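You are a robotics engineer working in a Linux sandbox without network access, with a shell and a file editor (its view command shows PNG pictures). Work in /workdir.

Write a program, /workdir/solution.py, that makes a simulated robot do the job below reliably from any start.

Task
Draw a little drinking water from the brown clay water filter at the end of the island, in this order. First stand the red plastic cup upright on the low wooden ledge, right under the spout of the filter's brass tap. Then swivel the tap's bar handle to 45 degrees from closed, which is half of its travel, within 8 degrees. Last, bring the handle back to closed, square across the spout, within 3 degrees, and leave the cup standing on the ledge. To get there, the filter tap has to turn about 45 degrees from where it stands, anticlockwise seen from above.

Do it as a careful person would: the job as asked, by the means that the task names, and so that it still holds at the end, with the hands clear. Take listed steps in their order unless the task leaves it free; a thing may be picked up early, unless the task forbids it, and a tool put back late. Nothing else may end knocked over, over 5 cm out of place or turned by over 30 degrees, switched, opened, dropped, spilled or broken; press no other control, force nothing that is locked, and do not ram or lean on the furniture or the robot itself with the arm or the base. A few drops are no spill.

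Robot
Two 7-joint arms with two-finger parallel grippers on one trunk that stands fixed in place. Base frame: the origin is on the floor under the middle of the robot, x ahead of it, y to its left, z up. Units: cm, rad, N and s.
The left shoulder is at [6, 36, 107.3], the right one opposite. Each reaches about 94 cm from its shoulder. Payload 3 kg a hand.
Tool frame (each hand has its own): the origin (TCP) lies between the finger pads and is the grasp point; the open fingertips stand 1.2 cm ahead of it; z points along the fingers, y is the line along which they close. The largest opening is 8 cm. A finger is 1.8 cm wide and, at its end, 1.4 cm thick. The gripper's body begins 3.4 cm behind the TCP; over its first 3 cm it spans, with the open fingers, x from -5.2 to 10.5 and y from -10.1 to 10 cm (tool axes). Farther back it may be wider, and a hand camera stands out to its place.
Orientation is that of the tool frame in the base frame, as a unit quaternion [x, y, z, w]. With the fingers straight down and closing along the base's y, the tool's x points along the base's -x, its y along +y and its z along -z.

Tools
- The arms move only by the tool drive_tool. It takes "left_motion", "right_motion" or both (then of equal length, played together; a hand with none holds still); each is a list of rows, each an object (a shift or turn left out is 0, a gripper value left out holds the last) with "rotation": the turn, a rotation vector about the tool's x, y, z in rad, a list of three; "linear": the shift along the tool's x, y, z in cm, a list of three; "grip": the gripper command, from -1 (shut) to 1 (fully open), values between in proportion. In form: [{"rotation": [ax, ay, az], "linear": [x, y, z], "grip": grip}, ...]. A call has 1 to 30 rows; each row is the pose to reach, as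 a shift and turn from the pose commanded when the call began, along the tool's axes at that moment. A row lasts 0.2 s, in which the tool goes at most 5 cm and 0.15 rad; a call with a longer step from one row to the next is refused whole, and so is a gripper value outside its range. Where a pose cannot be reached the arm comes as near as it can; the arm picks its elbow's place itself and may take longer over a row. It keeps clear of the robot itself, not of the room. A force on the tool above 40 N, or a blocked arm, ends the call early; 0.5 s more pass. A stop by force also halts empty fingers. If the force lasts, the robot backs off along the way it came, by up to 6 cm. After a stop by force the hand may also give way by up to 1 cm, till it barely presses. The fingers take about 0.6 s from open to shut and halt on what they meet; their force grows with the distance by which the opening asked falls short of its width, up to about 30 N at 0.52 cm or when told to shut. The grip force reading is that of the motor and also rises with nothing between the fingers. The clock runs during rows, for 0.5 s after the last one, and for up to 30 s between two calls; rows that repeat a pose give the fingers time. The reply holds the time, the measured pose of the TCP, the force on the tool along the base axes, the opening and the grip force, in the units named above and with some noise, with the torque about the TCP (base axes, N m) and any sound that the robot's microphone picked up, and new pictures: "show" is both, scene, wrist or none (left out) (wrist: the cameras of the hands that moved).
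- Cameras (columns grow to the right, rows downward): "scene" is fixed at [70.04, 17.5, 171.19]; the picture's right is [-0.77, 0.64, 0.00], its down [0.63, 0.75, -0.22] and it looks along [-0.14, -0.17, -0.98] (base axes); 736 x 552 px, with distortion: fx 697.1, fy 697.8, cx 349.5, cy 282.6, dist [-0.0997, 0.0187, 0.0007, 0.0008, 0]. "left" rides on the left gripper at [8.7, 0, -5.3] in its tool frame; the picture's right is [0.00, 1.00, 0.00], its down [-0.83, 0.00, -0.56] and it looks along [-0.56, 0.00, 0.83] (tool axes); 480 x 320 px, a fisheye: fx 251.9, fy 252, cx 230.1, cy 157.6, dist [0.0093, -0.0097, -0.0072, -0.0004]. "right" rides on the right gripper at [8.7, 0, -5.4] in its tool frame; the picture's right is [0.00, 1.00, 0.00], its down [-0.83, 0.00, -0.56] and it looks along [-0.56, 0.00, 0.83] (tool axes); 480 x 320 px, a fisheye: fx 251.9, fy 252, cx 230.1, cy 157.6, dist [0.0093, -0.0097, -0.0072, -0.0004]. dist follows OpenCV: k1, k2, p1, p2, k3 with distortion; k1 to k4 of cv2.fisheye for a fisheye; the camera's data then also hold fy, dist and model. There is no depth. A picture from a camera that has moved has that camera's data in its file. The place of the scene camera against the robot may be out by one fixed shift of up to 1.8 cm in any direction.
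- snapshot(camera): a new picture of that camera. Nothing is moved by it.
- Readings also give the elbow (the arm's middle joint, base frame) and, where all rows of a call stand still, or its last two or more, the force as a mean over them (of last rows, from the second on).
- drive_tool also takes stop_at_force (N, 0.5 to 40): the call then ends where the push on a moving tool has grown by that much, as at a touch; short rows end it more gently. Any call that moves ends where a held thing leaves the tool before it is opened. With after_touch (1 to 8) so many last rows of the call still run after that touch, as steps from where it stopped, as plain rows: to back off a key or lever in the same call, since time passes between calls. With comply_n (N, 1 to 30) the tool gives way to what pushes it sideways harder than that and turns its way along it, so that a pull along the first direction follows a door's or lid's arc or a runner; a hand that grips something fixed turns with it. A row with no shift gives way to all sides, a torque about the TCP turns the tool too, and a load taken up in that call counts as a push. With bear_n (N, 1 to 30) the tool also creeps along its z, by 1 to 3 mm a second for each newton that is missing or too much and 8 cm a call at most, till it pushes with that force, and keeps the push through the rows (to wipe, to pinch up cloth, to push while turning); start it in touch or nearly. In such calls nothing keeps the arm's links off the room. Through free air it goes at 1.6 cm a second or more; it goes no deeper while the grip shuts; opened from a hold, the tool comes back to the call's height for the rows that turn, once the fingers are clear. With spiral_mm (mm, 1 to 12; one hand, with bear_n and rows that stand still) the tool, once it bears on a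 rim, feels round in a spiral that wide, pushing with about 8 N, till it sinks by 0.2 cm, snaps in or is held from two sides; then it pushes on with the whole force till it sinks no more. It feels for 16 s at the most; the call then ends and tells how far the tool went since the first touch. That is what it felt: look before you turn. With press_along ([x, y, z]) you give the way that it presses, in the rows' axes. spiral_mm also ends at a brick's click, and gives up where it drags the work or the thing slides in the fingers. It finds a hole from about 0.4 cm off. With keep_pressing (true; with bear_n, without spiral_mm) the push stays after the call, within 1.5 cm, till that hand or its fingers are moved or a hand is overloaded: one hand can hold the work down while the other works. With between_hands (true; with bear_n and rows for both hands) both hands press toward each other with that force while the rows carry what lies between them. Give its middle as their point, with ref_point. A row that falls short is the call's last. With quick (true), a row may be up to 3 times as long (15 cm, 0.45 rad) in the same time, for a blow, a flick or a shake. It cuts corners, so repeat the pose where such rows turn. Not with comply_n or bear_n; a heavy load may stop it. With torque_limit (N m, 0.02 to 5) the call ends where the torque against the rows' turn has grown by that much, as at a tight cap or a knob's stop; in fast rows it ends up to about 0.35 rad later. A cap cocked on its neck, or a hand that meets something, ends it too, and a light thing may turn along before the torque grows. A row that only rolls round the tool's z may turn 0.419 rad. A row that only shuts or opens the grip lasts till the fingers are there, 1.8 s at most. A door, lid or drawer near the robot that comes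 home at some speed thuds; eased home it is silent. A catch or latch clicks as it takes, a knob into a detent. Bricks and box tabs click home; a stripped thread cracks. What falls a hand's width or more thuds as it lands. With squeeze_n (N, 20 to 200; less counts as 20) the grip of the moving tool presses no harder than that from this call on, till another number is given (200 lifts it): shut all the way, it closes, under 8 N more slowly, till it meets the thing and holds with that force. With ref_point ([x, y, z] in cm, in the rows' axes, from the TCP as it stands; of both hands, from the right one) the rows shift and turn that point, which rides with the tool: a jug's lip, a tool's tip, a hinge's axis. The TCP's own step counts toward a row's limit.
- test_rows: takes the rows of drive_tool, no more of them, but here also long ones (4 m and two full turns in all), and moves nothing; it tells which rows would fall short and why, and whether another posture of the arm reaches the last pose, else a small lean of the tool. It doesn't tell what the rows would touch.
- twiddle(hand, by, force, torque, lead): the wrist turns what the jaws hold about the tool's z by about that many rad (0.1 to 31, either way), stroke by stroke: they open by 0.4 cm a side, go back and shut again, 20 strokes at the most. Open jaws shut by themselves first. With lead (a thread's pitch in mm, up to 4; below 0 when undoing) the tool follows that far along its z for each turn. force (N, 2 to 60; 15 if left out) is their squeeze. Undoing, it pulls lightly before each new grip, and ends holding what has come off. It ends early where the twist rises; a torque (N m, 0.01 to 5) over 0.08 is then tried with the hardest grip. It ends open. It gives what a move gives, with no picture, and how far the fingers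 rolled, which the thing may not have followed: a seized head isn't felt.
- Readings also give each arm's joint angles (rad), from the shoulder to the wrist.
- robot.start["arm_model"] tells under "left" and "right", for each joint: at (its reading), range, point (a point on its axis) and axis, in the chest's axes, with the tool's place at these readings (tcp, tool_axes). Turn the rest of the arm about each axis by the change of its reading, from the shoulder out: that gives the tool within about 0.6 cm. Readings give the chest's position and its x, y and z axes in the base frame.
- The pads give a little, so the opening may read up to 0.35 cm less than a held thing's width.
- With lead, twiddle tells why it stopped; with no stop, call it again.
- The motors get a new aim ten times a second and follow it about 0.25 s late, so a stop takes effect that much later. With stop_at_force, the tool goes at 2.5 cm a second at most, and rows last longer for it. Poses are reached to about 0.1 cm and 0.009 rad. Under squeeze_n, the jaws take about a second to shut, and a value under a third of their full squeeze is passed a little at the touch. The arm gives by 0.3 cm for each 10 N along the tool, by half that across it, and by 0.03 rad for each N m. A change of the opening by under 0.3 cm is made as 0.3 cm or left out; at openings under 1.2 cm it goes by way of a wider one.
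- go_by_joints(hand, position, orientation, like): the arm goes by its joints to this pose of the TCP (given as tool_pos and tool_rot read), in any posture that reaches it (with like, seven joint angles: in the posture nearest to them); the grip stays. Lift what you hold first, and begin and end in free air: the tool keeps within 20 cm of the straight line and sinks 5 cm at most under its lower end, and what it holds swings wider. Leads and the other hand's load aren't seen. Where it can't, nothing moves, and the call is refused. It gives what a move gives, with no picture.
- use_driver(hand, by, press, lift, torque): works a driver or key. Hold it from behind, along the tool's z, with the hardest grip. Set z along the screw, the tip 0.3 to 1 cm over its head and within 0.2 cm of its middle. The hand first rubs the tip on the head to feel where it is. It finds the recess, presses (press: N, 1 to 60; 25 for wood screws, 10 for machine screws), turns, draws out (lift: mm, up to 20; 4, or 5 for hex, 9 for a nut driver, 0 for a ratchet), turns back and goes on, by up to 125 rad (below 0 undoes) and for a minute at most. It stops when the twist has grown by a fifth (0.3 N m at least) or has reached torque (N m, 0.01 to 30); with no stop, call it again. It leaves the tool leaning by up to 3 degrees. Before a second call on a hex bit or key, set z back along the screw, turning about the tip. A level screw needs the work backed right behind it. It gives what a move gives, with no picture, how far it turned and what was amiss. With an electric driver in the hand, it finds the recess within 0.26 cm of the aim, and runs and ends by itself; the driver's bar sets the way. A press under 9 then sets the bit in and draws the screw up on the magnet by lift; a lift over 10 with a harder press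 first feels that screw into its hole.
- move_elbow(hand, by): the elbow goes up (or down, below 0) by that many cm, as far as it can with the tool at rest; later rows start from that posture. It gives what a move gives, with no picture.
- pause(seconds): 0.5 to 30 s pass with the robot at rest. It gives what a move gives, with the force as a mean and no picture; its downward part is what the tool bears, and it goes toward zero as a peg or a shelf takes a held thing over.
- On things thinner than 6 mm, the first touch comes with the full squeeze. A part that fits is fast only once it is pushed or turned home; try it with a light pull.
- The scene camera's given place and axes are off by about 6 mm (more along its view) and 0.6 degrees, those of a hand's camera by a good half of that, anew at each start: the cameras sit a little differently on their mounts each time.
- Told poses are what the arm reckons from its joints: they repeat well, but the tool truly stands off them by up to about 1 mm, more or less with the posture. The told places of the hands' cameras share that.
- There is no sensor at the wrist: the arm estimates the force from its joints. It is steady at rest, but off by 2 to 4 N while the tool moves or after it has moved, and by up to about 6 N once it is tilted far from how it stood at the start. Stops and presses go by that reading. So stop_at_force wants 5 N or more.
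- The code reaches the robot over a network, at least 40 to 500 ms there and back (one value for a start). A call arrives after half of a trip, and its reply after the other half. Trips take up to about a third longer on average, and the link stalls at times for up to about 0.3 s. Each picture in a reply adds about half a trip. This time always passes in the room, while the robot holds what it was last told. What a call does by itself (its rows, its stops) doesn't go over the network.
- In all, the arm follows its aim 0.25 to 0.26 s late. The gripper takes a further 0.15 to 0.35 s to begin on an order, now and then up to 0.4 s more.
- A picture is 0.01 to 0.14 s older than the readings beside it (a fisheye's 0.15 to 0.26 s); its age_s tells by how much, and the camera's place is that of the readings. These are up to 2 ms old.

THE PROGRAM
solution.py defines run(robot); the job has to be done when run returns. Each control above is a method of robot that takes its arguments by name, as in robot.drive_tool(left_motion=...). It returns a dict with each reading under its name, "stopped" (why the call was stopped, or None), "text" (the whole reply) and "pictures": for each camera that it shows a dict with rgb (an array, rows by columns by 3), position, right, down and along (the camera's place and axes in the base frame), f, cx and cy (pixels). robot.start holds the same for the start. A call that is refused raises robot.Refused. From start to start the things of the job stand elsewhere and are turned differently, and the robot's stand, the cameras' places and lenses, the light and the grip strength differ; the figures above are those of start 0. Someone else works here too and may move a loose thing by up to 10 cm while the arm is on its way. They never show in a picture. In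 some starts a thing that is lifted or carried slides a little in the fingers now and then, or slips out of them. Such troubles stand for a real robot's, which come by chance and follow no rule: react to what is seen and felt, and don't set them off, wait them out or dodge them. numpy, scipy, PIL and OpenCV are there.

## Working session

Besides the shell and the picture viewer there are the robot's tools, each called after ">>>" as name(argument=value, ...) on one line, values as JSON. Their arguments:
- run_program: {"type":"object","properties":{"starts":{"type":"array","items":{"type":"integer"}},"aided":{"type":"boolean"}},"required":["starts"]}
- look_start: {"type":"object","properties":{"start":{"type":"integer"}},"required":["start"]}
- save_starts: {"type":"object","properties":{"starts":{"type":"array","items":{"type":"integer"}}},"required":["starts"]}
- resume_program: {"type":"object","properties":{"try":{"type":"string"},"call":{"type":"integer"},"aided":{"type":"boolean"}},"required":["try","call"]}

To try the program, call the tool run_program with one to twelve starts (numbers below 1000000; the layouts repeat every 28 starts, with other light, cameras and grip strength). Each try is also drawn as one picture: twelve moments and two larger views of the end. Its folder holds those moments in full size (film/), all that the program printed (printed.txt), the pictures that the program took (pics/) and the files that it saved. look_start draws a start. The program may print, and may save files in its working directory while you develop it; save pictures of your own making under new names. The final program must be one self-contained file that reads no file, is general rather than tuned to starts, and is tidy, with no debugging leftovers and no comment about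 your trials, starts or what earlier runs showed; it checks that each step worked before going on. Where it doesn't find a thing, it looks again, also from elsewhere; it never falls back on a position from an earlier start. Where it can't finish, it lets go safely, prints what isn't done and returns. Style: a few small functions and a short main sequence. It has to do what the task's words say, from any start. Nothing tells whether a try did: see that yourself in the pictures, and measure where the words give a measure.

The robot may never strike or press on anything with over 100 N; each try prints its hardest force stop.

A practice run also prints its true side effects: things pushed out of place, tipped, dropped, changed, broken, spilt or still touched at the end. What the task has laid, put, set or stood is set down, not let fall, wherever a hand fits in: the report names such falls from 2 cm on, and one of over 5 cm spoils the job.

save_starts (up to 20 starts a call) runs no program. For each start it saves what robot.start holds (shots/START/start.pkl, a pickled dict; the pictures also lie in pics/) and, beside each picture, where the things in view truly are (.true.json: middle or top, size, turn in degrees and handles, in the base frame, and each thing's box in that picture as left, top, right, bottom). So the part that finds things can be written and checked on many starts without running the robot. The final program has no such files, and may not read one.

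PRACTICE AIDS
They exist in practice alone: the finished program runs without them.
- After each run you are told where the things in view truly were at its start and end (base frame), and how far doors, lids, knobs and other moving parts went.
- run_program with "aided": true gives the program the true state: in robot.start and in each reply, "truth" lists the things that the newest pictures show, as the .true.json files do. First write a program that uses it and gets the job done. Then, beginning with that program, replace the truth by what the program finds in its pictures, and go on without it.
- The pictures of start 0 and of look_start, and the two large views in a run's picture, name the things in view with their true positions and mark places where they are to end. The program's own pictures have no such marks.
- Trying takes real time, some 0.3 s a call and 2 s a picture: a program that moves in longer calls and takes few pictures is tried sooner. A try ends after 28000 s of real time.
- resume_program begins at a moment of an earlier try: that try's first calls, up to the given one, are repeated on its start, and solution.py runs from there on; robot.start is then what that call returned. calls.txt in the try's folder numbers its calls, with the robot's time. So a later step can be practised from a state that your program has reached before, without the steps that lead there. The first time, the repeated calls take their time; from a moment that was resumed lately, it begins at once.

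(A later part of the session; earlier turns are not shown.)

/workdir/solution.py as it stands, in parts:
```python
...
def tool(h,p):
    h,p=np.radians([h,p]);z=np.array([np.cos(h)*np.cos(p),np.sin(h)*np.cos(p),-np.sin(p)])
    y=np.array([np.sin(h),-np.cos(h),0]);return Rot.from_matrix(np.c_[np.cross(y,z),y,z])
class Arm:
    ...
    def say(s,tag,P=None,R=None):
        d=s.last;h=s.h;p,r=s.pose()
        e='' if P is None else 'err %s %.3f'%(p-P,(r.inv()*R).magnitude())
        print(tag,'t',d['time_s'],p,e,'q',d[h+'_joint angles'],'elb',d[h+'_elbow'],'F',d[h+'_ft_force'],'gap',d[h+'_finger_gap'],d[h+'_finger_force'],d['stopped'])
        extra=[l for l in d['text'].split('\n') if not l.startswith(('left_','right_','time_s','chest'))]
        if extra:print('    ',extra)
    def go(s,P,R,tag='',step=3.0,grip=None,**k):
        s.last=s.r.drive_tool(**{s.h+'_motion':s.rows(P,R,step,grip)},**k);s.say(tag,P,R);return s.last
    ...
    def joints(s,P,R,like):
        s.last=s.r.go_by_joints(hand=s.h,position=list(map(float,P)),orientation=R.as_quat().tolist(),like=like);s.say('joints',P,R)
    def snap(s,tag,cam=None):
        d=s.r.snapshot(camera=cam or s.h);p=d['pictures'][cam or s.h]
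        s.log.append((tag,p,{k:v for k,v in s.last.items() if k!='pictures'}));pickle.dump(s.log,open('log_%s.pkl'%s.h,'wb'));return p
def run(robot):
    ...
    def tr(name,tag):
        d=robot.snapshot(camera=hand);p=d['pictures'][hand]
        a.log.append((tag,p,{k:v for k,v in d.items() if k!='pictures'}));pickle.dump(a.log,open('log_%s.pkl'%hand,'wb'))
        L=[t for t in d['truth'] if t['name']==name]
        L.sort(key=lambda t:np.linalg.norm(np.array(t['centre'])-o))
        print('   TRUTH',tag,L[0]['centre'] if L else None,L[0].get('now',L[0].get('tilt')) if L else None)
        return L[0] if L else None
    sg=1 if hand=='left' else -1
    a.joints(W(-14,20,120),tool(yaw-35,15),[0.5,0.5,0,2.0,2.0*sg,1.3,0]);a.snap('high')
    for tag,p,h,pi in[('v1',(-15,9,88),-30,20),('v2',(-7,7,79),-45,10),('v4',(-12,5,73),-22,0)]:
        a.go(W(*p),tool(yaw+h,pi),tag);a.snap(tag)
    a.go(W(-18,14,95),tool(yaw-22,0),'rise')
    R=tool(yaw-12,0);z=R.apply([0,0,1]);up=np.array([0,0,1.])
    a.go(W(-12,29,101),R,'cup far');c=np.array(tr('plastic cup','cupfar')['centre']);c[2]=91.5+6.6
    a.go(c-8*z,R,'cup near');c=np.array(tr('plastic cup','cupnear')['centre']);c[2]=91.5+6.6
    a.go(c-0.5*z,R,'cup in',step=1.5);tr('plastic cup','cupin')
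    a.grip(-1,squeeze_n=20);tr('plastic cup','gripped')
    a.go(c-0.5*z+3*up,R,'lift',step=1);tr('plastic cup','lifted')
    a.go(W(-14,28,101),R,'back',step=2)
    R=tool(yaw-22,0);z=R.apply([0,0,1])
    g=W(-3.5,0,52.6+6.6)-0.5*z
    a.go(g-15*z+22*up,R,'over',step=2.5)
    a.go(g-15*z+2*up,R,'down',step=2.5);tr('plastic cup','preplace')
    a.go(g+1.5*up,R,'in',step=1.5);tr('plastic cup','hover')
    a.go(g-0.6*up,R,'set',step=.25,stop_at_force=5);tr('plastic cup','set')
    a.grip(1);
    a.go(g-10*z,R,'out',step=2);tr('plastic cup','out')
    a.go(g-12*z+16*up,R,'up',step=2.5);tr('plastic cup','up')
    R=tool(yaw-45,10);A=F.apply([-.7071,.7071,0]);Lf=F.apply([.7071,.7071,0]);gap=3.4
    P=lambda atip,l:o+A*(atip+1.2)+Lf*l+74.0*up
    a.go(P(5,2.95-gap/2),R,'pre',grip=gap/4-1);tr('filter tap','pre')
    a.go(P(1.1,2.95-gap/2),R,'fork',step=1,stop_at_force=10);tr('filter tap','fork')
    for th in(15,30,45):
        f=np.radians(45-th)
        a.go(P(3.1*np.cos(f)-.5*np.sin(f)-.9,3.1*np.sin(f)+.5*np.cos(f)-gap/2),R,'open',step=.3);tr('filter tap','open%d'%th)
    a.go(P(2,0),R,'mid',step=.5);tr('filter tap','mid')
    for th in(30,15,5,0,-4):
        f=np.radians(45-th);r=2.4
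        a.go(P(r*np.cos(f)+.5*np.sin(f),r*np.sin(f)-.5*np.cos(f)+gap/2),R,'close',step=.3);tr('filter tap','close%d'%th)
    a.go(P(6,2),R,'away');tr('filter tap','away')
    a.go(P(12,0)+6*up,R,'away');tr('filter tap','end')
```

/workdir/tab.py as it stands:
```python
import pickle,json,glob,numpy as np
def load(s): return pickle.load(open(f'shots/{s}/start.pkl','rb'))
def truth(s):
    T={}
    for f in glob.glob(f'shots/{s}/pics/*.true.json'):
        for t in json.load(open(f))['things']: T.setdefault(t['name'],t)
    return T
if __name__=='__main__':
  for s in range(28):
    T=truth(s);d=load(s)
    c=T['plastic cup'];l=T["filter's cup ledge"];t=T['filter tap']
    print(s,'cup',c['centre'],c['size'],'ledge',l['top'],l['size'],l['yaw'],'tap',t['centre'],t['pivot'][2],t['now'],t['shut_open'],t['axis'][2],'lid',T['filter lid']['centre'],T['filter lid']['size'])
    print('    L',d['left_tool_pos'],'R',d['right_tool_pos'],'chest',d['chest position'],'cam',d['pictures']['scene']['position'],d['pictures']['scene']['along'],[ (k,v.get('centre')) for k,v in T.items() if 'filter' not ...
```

View /workdir/pics/w.png

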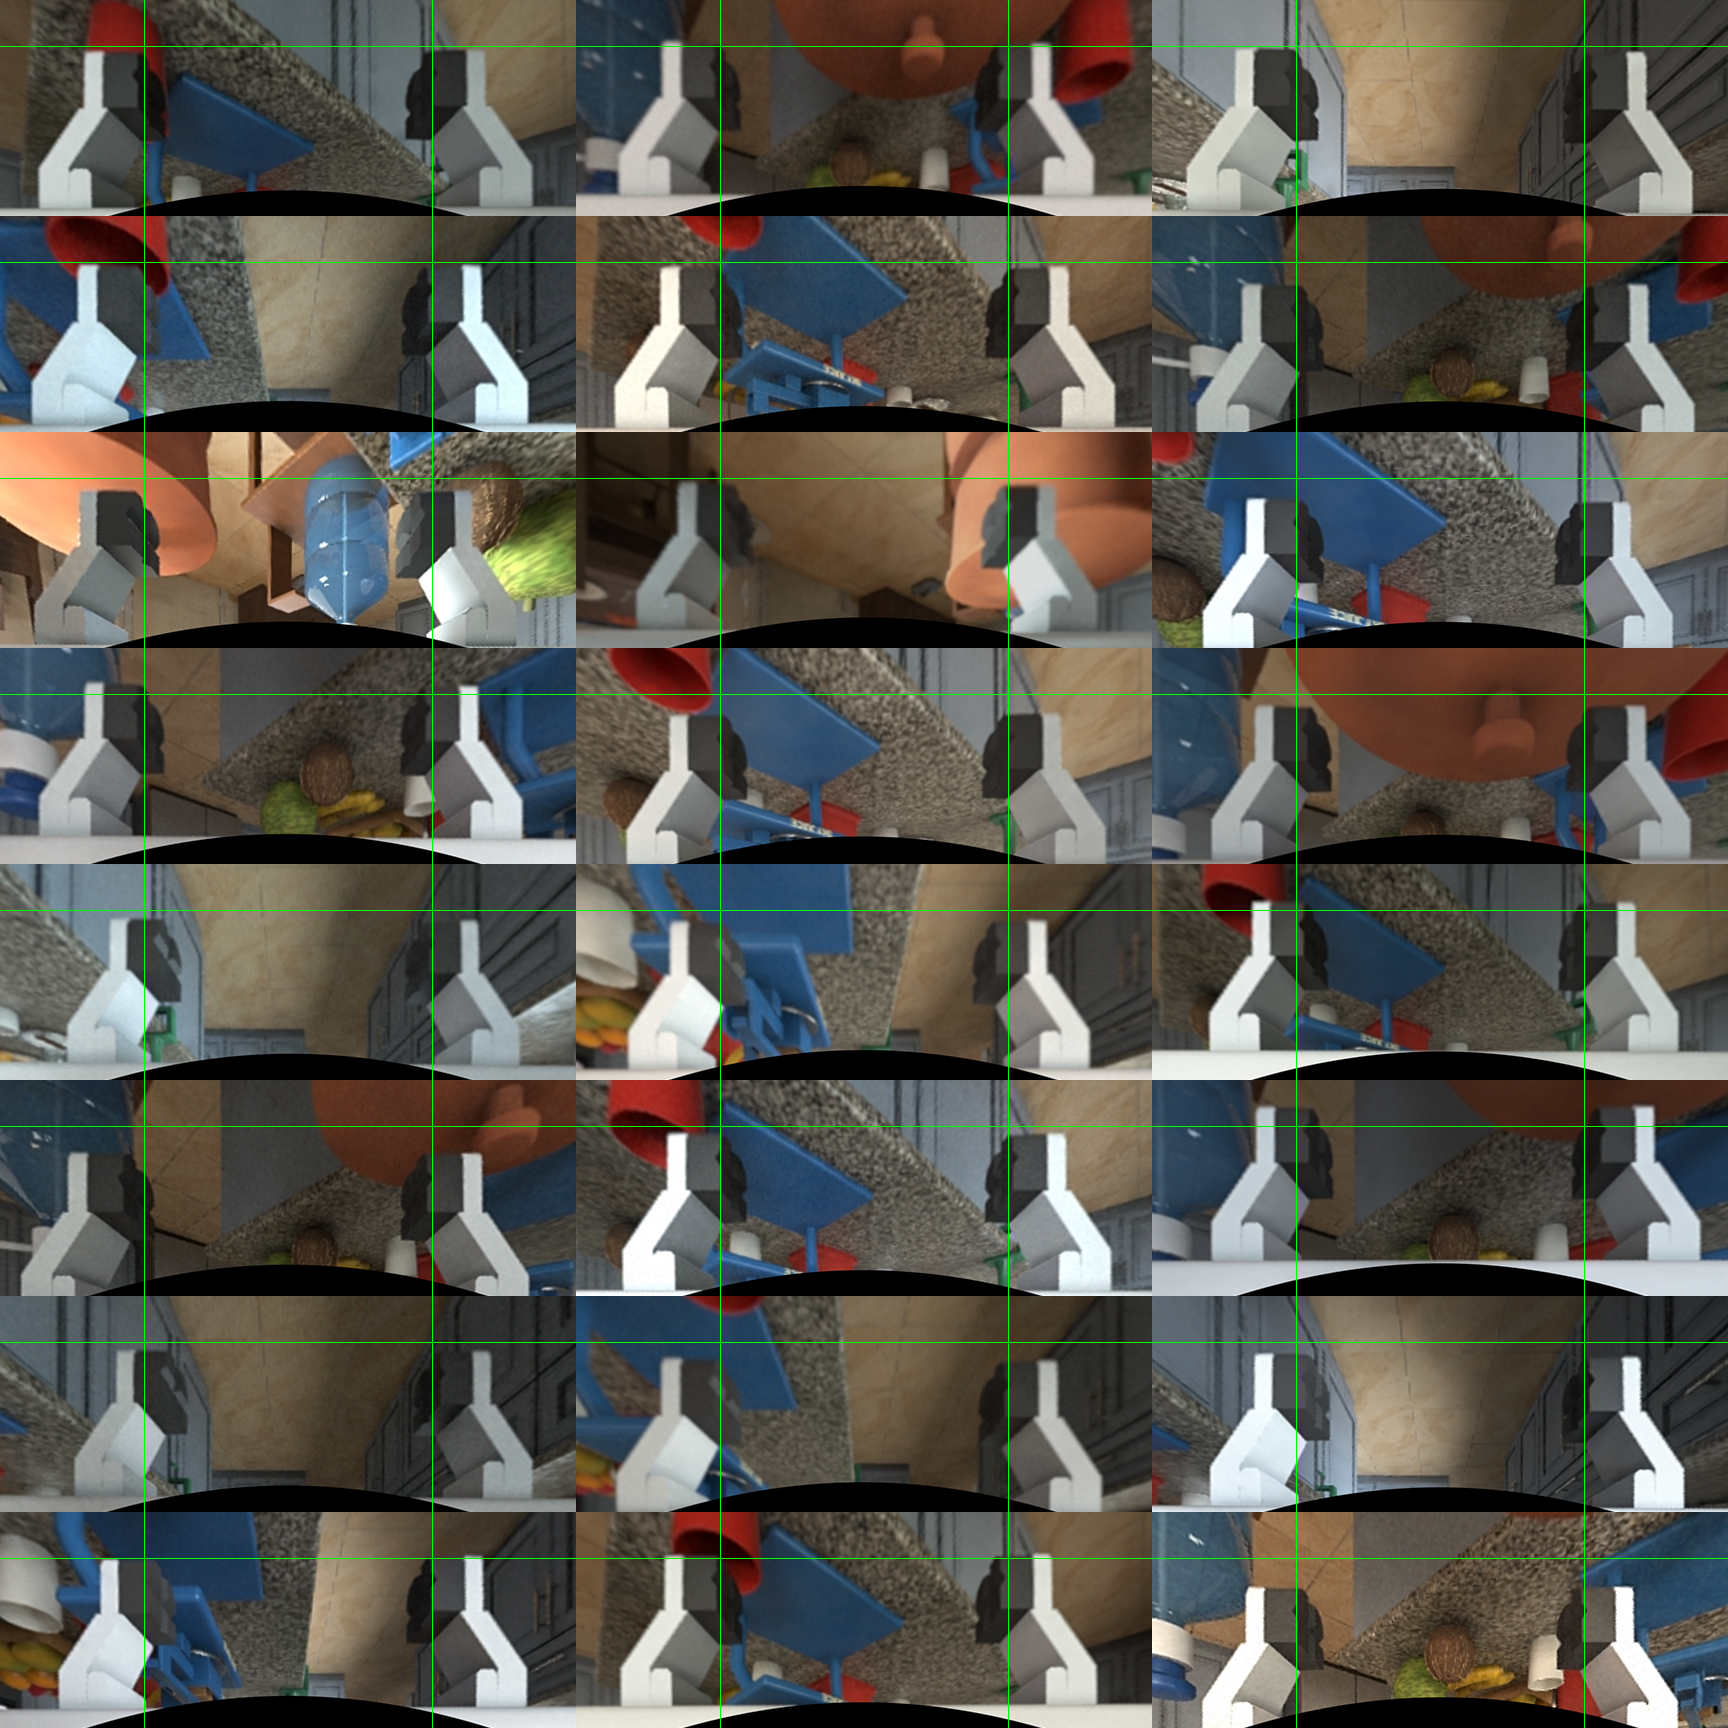

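View /workdir/pics/w2.png

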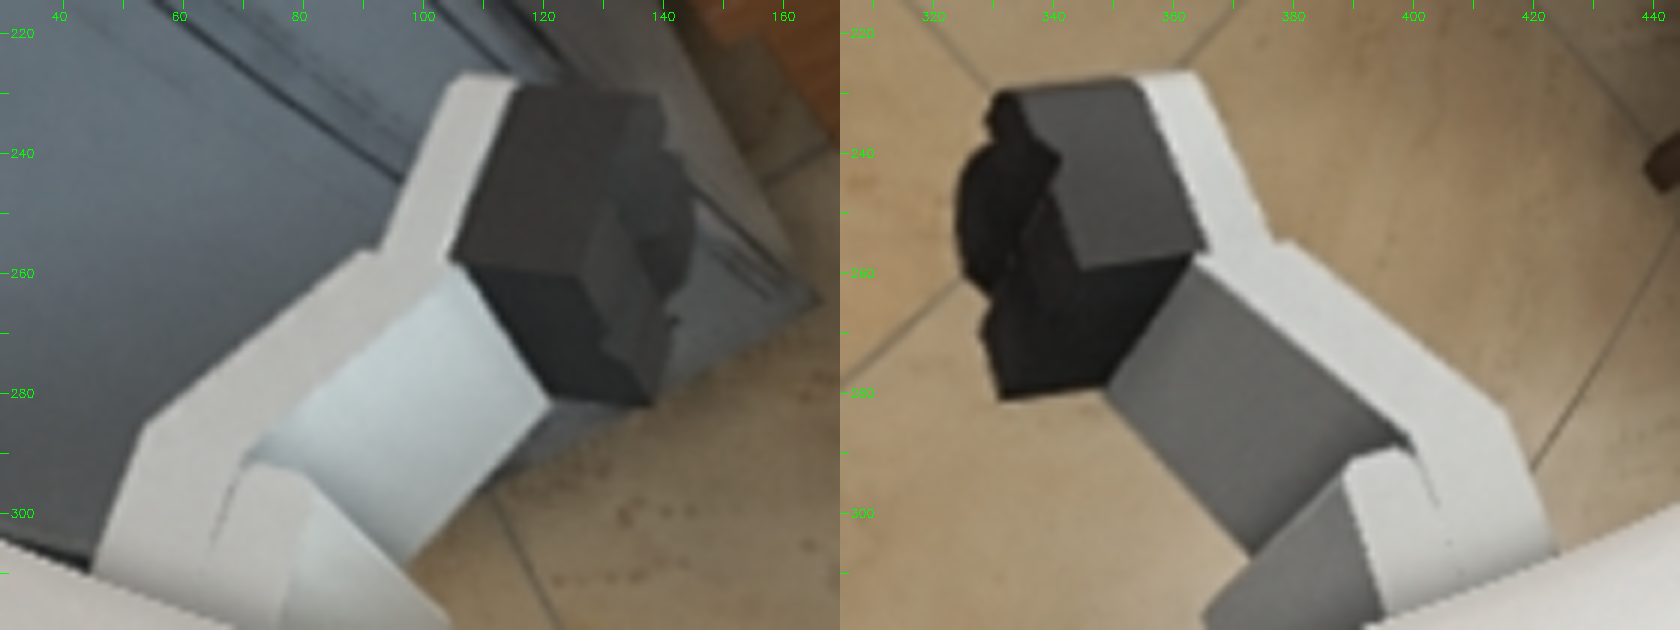

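>>> save_starts(starts=[29,34,37,38,40,35,41,55,57,62,65,66,68,63,69,83,31,44,50,54])

```text
shots/29: start.pkl, pics/000_scene.true.json, pics/000_right.true.json, pics/000_left.true.json
shots/34: start.pkl, pics/000_scene.true.json, pics/000_right.true.json, pics/000_left.true.json
shots/37: start.pkl, pics/000_scene.true.json, pics/000_right.true.json, pics/000_left.true.json
shots/38: start.pkl, pics/000_scene.true.json, pics/000_right.true.json, pics/000_left.true.json
shots/40: start.pkl, pics/000_scene.true.json, pics/000_right.true.json, pics/000_left.true.json
shots/35: start.pkl, pics/000_scene.true.json, pics/000_right.true.json, pics/000_left.true.json
shots/41: start.pkl, pics/000_scene.true.json, pics/000_right.true.json, pics/000_left.true.json
shots/55: start.pkl, pics/000_scene.true.json, pics/000_right.true.json, pics/000_left.true.json
shots/57: start.pkl, pics/000_scene.true.json, pics/000_right.true.json, pics/000_left.true.json
shots/62: start.pkl, pics/000_scene.true.json, pics/000_right.true.json, pics/000_left.true.json
shots/65: start.pkl, pics/000_scene.true.json, pics/000_right.true.json, pics/000_left.true.json
shots/66: start.pkl, pics/000_scene.true.json, pics/000_right.true.json, pics/000_left.true.json
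shots/68: start.pkl, pics/000_scene.true.json, pics/000_right.true.json, pics/000_left.true.json
shots/63: start.pkl, pics/000_scene.true.json, pics/000_right.true.json, pics/000_left.true.json
shots/69: start.pkl, pics/000_scene.true.json, pics/000_right.true.json, pics/000_left.true.json
shots/83: start.pkl, pics/000_scene.true.json, pics/000_right.true.json, pics/000_left.true.json
shots/31: start.pkl, pics/000_scene.true.json, pics/000_right.true.json, pics/000_left.true.json
shots/44: start.pkl, pics/000_scene.true.json, pics/000_right.true.json, pics/000_left.true.json
shots/50: start.pkl, pics/000_scene.true.json, pics/000_right.true.json, pics/000_left.true.json
shots/54: start.pkl, pics/000_scene.true.json, pics/000_right.true.json, pics/000_left.true.json
```

```bash
cd /workdir; python3 - <<'E'
from tab import *
import cv2,os
S=[29, 34, 37, 38, 40, 57, 62, 65, 66, 68,35, 41, 55, 63, 69, 83, 31, 44, 50, 54]
ims=[]
for s in S:
    d=load(s);T=truth(s)
    print(s,s%28,d['pictures']['scene']['position'],load(s%28)['pictures']['scene']['position'],d['left_tool_pos'],d['right_tool_pos'],T['filter tap']['centre'],T['plastic cup']['centre'])
    im=cv2.resize(d['pictures']['scene']['rgb'][:,:,::-1],(368,276),interpolation=cv2.INTER_AREA);cv2.putText(im,str(s),(5,25),0,.9,(0,255,255),2);ims.append(im)
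cv2.imwrite('pics/w.png',np.vstack([np.hstack(ims[i:i+5]) for i in range(0,20,5)]))
E
```

```text
29 1 [ 58.32 -30.3  171.73] [ 39.31  -8.32 172.3 ] [57.07, -4.19, 112.68] [42.49, -51.48, 121.94] [24.0, -45.0, 73.7] [49.0, -52.0, 96.3]
34 6 [ 35.59  -2.9  172.27] [ 38.41 -29.34 176.16] [48.5, -3.05, 118.24] [37.32, -40.05, 119.43] [24.0, -45.0, 73.7] [49.0, -52.0, 96.3]
37 9 [ 46.98 -24.67 172.34] [ 39.53  -4.26 170.87] [54.1, -10.34, 113.02] [38.63, -57.3, 117.14] [24.0, -45.0, 73.7] [49.0, -52.0, 96.3]
38 10 [ 52.77  -9.74 171.91] [ 31.28  -8.29 209.31] [48.46, -1.95, 119.99] [40.29, -55.72, 117.17] [24.0, -45.0, 73.7] [49.0, -52.0, 96.3]
40 12 [ 40.62 -19.55 175.21] [ 13.09   9.56 202.3 ] [33.39, -3.66, 118.06] [34.99, -54.37, 121.16] [24.0, -45.0, 73.7] [49.0, -52.0, 96.3]
57 1 [ 16.08  -5.86 171.62] [ 39.31  -8.32 172.3 ] [54.84, -2.19, 113.33] [41.81, -49.62, 121.02] [24.0, -45.0, 73.7] [49.0, -52.0, 96.3]
62 6 [ 38.24  -2.34 171.27] [ 38.41 -29.34 176.16] [54.41, -3.9, 112.62] [38.37, -41.04, 120.56] [24.0, -45.0, 73.7] [49.0, -52.0, 96.3]
65 9 [ 67.04 -24.46 169.1 ] [ 39.53  -4.26 170.87] [57.1, -2.27, 115.75] [44.03, -47.09, 120.71] [24.0, -45.0, 73.7] [49.0, -52.0, 96.3]
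66 10 [ 43.06 -14.6  173.91] [ 31.28  -8.29 209.31] [33.25, -4.51, 113.0] [41.37, -46.33, 117.51] [24.0, -45.0, 73.7] [49.0, -52.0, 96.3]
68 12 [ 39.97 -20.76 177.94] [ 13.09   9.56 202.3 ] [56.68, -2.29, 120.02] [34.39, -51.07, 115.66] [24.0, -45.0, 73.7] [49.0, -52.0, 96.3]
35 7 [ 65.61   4.15 172.93] [ 82.37   3.59 168.87] [55.48, 24.24, 116.15] [62.54, -28.2, 121.86] [55.9, -7.8, 73.7] [78.5, 4.9, 96.3]
41 13 [ 12.88  -9.57 199.09] [ 83.02  -1.74 165.9 ] [53.19, 17.34, 111.72] [61.4, -29.33, 115.83] [48.8, -7.8, 73.7] [71.4, 5.0, 96.3]
55 27 [ 35.4   -7.44 171.87] [ 65.46  -6.94 171.76] [58.11, 23.38, 116.64] [46.83, -32.1, 116.49] [52.3, -11.3, 73.7] [75.0, 1.4, 96.3]
63 7 [ 80.96   0.43 169.43] [ 82.37   3.59 168.87] [49.36, 21.72, 113.57] [50.16, -21.23, 113.54] [55.9, -7.8, 73.7] [78.5, 5.0, 96.3]
69 13 [ 25.28  12.92 166.44] [ 83.02  -1.74 165.9 ] [52.75, 25.44, 118.02] [55.38, -26.34, 115.85] [48.8, -7.8, 73.7] [71.4, 4.9, 96.3]
83 27 [ 26.95   6.15 166.43] [ 65.46  -6.94 171.76] [51.51, 18.94, 119.33] [59.51, -28.62, 112.08] [52.3, -11.3, 73.7] [75.0, 1.4, 96.3]
31 3 [ 88.15  -9.19 167.01] [ 40.23   1.37 172.5 ] [60.41, 27.77, 112.74] [59.34, -23.21, 117.42] [71.4, -7.8, 73.7] [58.7, 14.8, 96.3]
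44 16 [4.0300e+01 1.3000e-01 1.7315e+02] [ 42.19   2.76 172.68] [57.23, 27.66, 120.05] [59.78, -25.98, 120.41] [71.4, -7.8, 73.7] [58.7, 14.8, 96.3]
50 22 [ 83.11 -11.58 167.1 ] [ 27.4  -12.88 167.52] [54.08, 17.11, 116.7] [58.59, -32.37, 116.19] [71.4, -7.8, 73.7] [58.7, 14.8, 96.3]
54 26 [ 42.8   -5.58 171.68] [ 37.72   1.62 172.07] [43.44, 21.53, 111.85] [63.29, -27.43, 118.31] [71.4, -7.8, 73.7] [58.7, 14.8, 96.3]
```

View /workdir/pics/w.png

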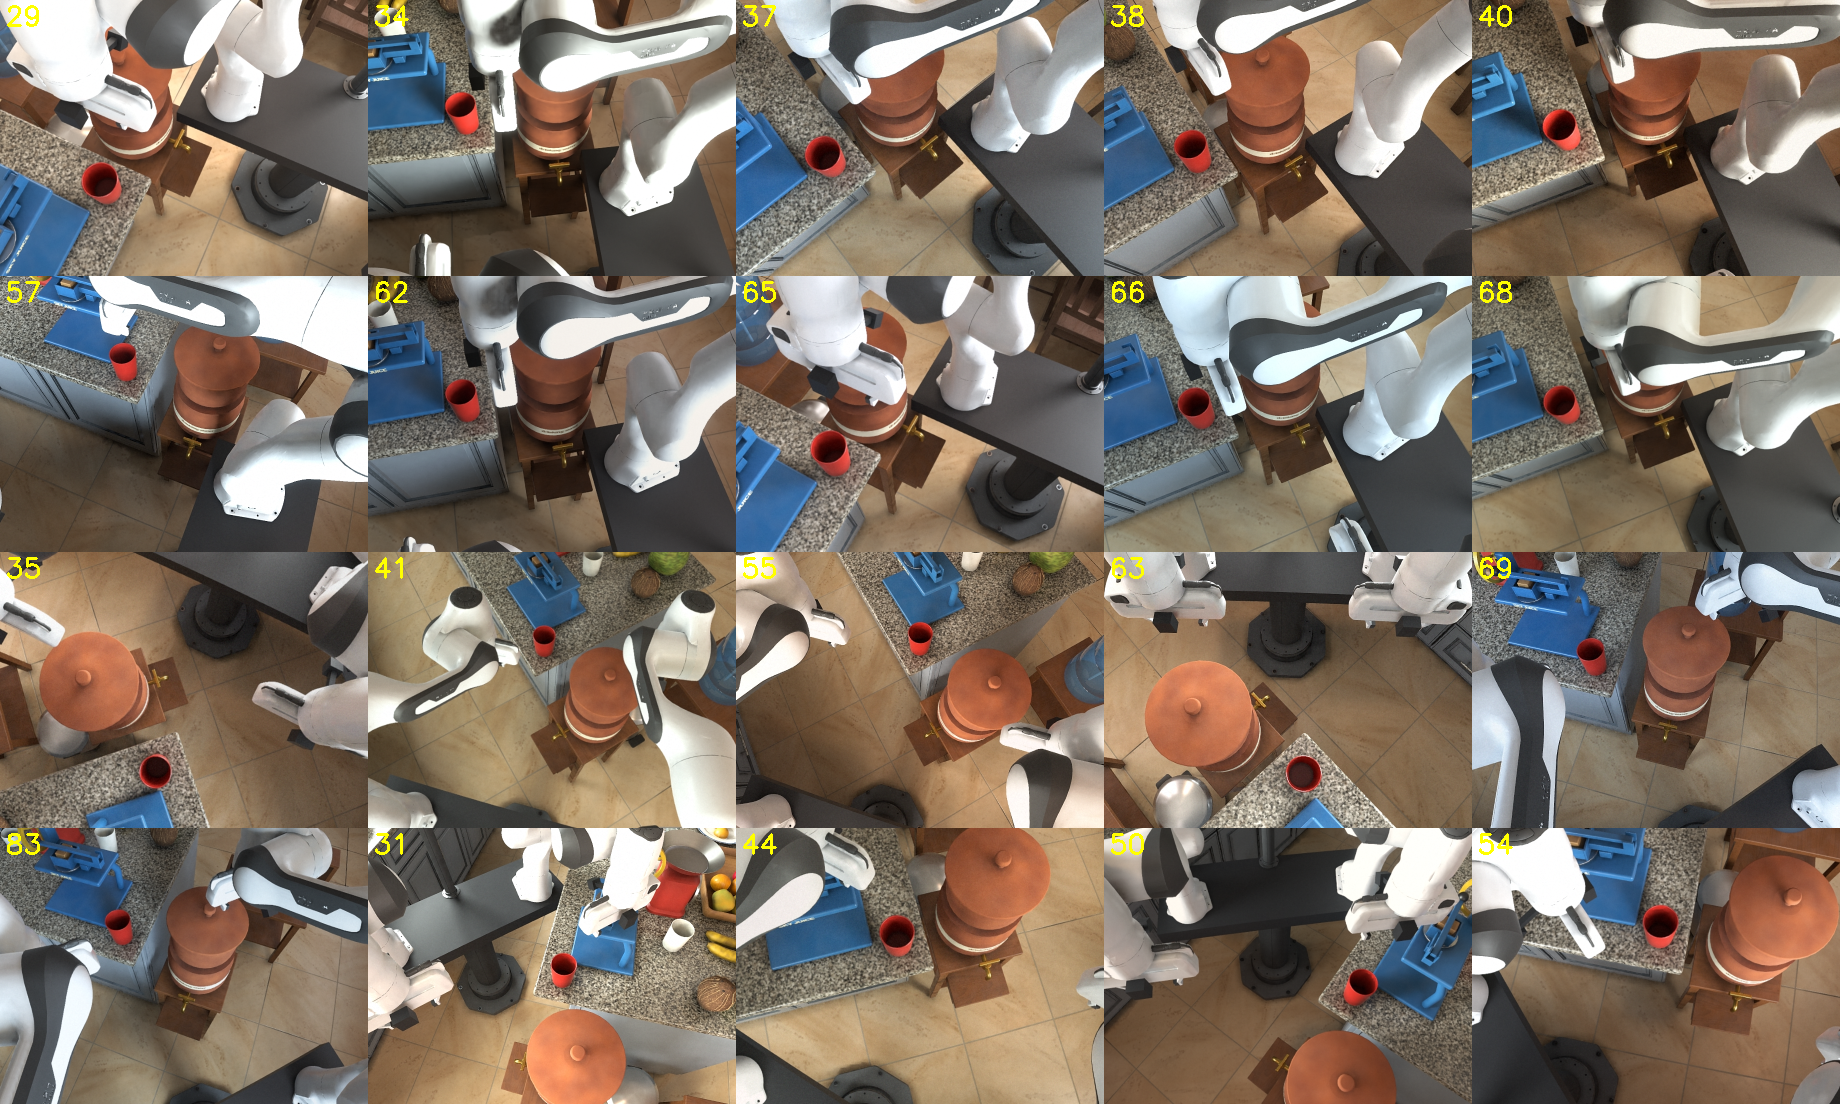

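>>> save_starts(starts=[100,101,102,103,104,105,106,107,108,109,110,111,112,113,114,115,116,117,118,119])

```text
shots/100: start.pkl, pics/000_scene.true.json, pics/000_right.true.json, pics/000_left.true.json
shots/101: start.pkl, pics/000_scene.true.json, pics/000_right.true.json, pics/000_left.true.json
shots/102: start.pkl, pics/000_scene.true.json, pics/000_right.true.json, pics/000_left.true.json
shots/103: start.pkl, pics/000_scene.true.json, pics/000_right.true.json, pics/000_left.true.json
shots/104: start.pkl, pics/000_scene.true.json, pics/000_right.true.json, pics/000_left.true.json
shots/105: start.pkl, pics/000_scene.true.json, pics/000_right.true.json, pics/000_left.true.json
shots/106: start.pkl, pics/000_scene.true.json, pics/000_right.true.json, pics/000_left.true.json
shots/107: start.pkl, pics/000_scene.true.json, pics/000_right.true.json, pics/000_left.true.json
shots/108: start.pkl, pics/000_scene.true.json, pics/000_right.true.json, pics/000_left.true.json
shots/109: start.pkl, pics/000_scene.true.json, pics/000_right.true.json, pics/000_left.true.json
shots/110: start.pkl, pics/000_scene.true.json, pics/000_right.true.json, pics/000_left.true.json
shots/111: start.pkl, pics/000_scene.true.json, pics/000_right.true.json, pics/000_left.true.json
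shots/112: start.pkl, pics/000_scene.true.json, pics/000_right.true.json, pics/000_left.true.json
shots/113: start.pkl, pics/000_scene.true.json, pics/000_right.true.json, pics/000_left.true.json
shots/114: start.pkl, pics/000_scene.true.json, pics/000_right.true.json, pics/000_left.true.json
shots/115: start.pkl, pics/000_scene.true.json, pics/000_right.true.json, pics/000_left.true.json
shots/116: start.pkl, pics/000_scene.true.json, pics/000_right.true.json, pics/000_left.true.json
shots/117: start.pkl, pics/000_scene.true.json, pics/000_right.true.json, pics/000_left.true.json
shots/118: start.pkl, pics/000_scene.true.json, pics/000_right.true.json, pics/000_left.true.json
shots/119: start.pkl, pics/000_scene.true.json, pics/000_right.true.json, pics/000_left.true.json
```

>>> save_starts(starts=[120,121,122,123,124,125,126,127,128,129,130,131,132,133,134,135,136,137,138,139])

```text
shots/120: start.pkl, pics/000_scene.true.json, pics/000_right.true.json, pics/000_left.true.json
shots/121: start.pkl, pics/000_scene.true.json, pics/000_right.true.json, pics/000_left.true.json
shots/122: start.pkl, pics/000_scene.true.json, pics/000_right.true.json, pics/000_left.true.json
shots/123: start.pkl, pics/000_scene.true.json, pics/000_right.true.json, pics/000_left.true.json
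shots/124: start.pkl, pics/000_scene.true.json, pics/000_right.true.json, pics/000_left.true.json
shots/125: start.pkl, pics/000_scene.true.json, pics/000_right.true.json, pics/000_left.true.json
shots/126: start.pkl, pics/000_scene.true.json, pics/000_right.true.json, pics/000_left.true.json
shots/127: start.pkl, pics/000_scene.true.json, pics/000_right.true.json, pics/000_left.true.json
shots/128: start.pkl, pics/000_scene.true.json, pics/000_right.true.json, pics/000_left.true.json
shots/129: start.pkl, pics/000_scene.true.json, pics/000_right.true.json, pics/000_left.true.json
shots/130: start.pkl, pics/000_scene.true.json, pics/000_right.true.json, pics/000_left.true.json
shots/131: start.pkl, pics/000_scene.true.json, pics/000_right.true.json, pics/000_left.true.json
shots/132: start.pkl, pics/000_scene.true.json, pics/000_right.true.json, pics/000_left.true.json
shots/133: start.pkl, pics/000_scene.true.json, pics/000_right.true.json, pics/000_left.true.json
shots/134: start.pkl, pics/000_scene.true.json, pics/000_right.true.json, pics/000_left.true.json
shots/135: start.pkl, pics/000_scene.true.json, pics/000_right.true.json, pics/000_left.true.json
shots/136: start.pkl, pics/000_scene.true.json, pics/000_right.true.json, pics/000_left.true.json
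shots/137: start.pkl, pics/000_scene.true.json, pics/000_right.true.json, pics/000_left.true.json
shots/138: start.pkl, pics/000_scene.true.json, pics/000_right.true.json, pics/000_left.true.json
shots/139: start.pkl, pics/000_scene.true.json, pics/000_right.true.json, pics/000_left.true.json
```

>>> save_starts(starts=[141,143,146,149,150,152,156,162,166,169,171,174,177,178,180,184,190,194,153,147])

```text
shots/141: start.pkl, pics/000_scene.true.json, pics/000_right.true.json, pics/000_left.true.json
shots/143: start.pkl, pics/000_scene.true.json, pics/000_right.true.json, pics/000_left.true.json
shots/146: start.pkl, pics/000_scene.true.json, pics/000_right.true.json, pics/000_left.true.json
shots/149: start.pkl, pics/000_scene.true.json, pics/000_right.true.json, pics/000_left.true.json
shots/150: start.pkl, pics/000_scene.true.json, pics/000_right.true.json, pics/000_left.true.json
shots/152: start.pkl, pics/000_scene.true.json, pics/000_right.true.json, pics/000_left.true.json
shots/156: start.pkl, pics/000_scene.true.json, pics/000_right.true.json, pics/000_left.true.json
shots/162: start.pkl, pics/000_scene.true.json, pics/000_right.true.json, pics/000_left.true.json
shots/166: start.pkl, pics/000_scene.true.json, pics/000_right.true.json, pics/000_left.true.json
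shots/169: start.pkl, pics/000_scene.true.json, pics/000_right.true.json, pics/000_left.true.json
shots/171: start.pkl, pics/000_scene.true.json, pics/000_right.true.json, pics/000_left.true.json
shots/174: start.pkl, pics/000_scene.true.json, pics/000_right.true.json, pics/000_left.true.json
shots/177: start.pkl, pics/000_scene.true.json, pics/000_right.true.json, pics/000_left.true.json
shots/178: start.pkl, pics/000_scene.true.json, pics/000_right.true.json, pics/000_left.true.json
shots/180: start.pkl, pics/000_scene.true.json, pics/000_right.true.json, pics/000_left.true.json
shots/184: start.pkl, pics/000_scene.true.json, pics/000_right.true.json, pics/000_left.true.json
shots/190: start.pkl, pics/000_scene.true.json, pics/000_right.true.json, pics/000_left.true.json
shots/194: start.pkl, pics/000_scene.true.json, pics/000_right.true.json, pics/000_left.true.json
shots/153: start.pkl, pics/000_scene.true.json, pics/000_right.true.json, pics/000_left.true.json
shots/147: start.pkl, pics/000_scene.true.json, pics/000_right.true.json, pics/000_left.true.json
```

```bash
cd /workdir; python3 - <<'E'
s=open('solution.py').read()
s=s.replace("a.joints(W(-14,20,120),tool(yaw-35,15),[0.5,0.5,0,2.0,2.0*sg,1.3,0]);a.snap('high')",
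"""P0=W(-16,16,120);R0=tool(yaw-35,20);wr=P0-20*R0.apply([0,0,1])-[6,36*sg,0];az=np.arctan2(wr[1],wr[0]);dv=(az-np.radians(yaw-35))%(2*np.pi)
    a.joints(P0,R0,[-sg*az,0.3,0,2.1,sg*(np.pi-dv),1.3,0]);a.snap('high')""")
s=s.replace("[('v1',(-15,9,88),-30,20),('v2',(-7,7,79),-45,10),('v4',(-12,5,73),-22,0)]","[('v1',(-15,9,88),-30,20),('v2',(-7,7,78),-45,10),('v3',(-11,3,72),-18,0),('v4',(-7,3,81),-22,20)]")
s=s.replace("for th in(15,30,45):","for th in(22,45):").replace("for th in(30,15,5,0,-4):","for th in(25,5,-3):")
s=s.replace("a.go(c-0.5*z,R,'cup in'","a.go(c-0.6*z,R,'cup in'").replace("c-0.5*z+3*up","c-0.6*z+3*up")
s=s.replace("R,'back',step=2)","R,'back',step=2);tr('plastic cup','back')")
s=s.replace("        if extra:print('    ',extra)","        extra=[e for e in extra if 'joints allow' not in e]\n        if extra:print('    ',extra)")
s=s.replace("        print('   TRUTH'","        a.log[-1][2]['T']=L[0] if L else None\n        print('   TRUTH'")
s+="    print('\\n'*3+'.'*1500)\n"
open('solution.py','w').write(s)
E
```

```text
(no output)
```

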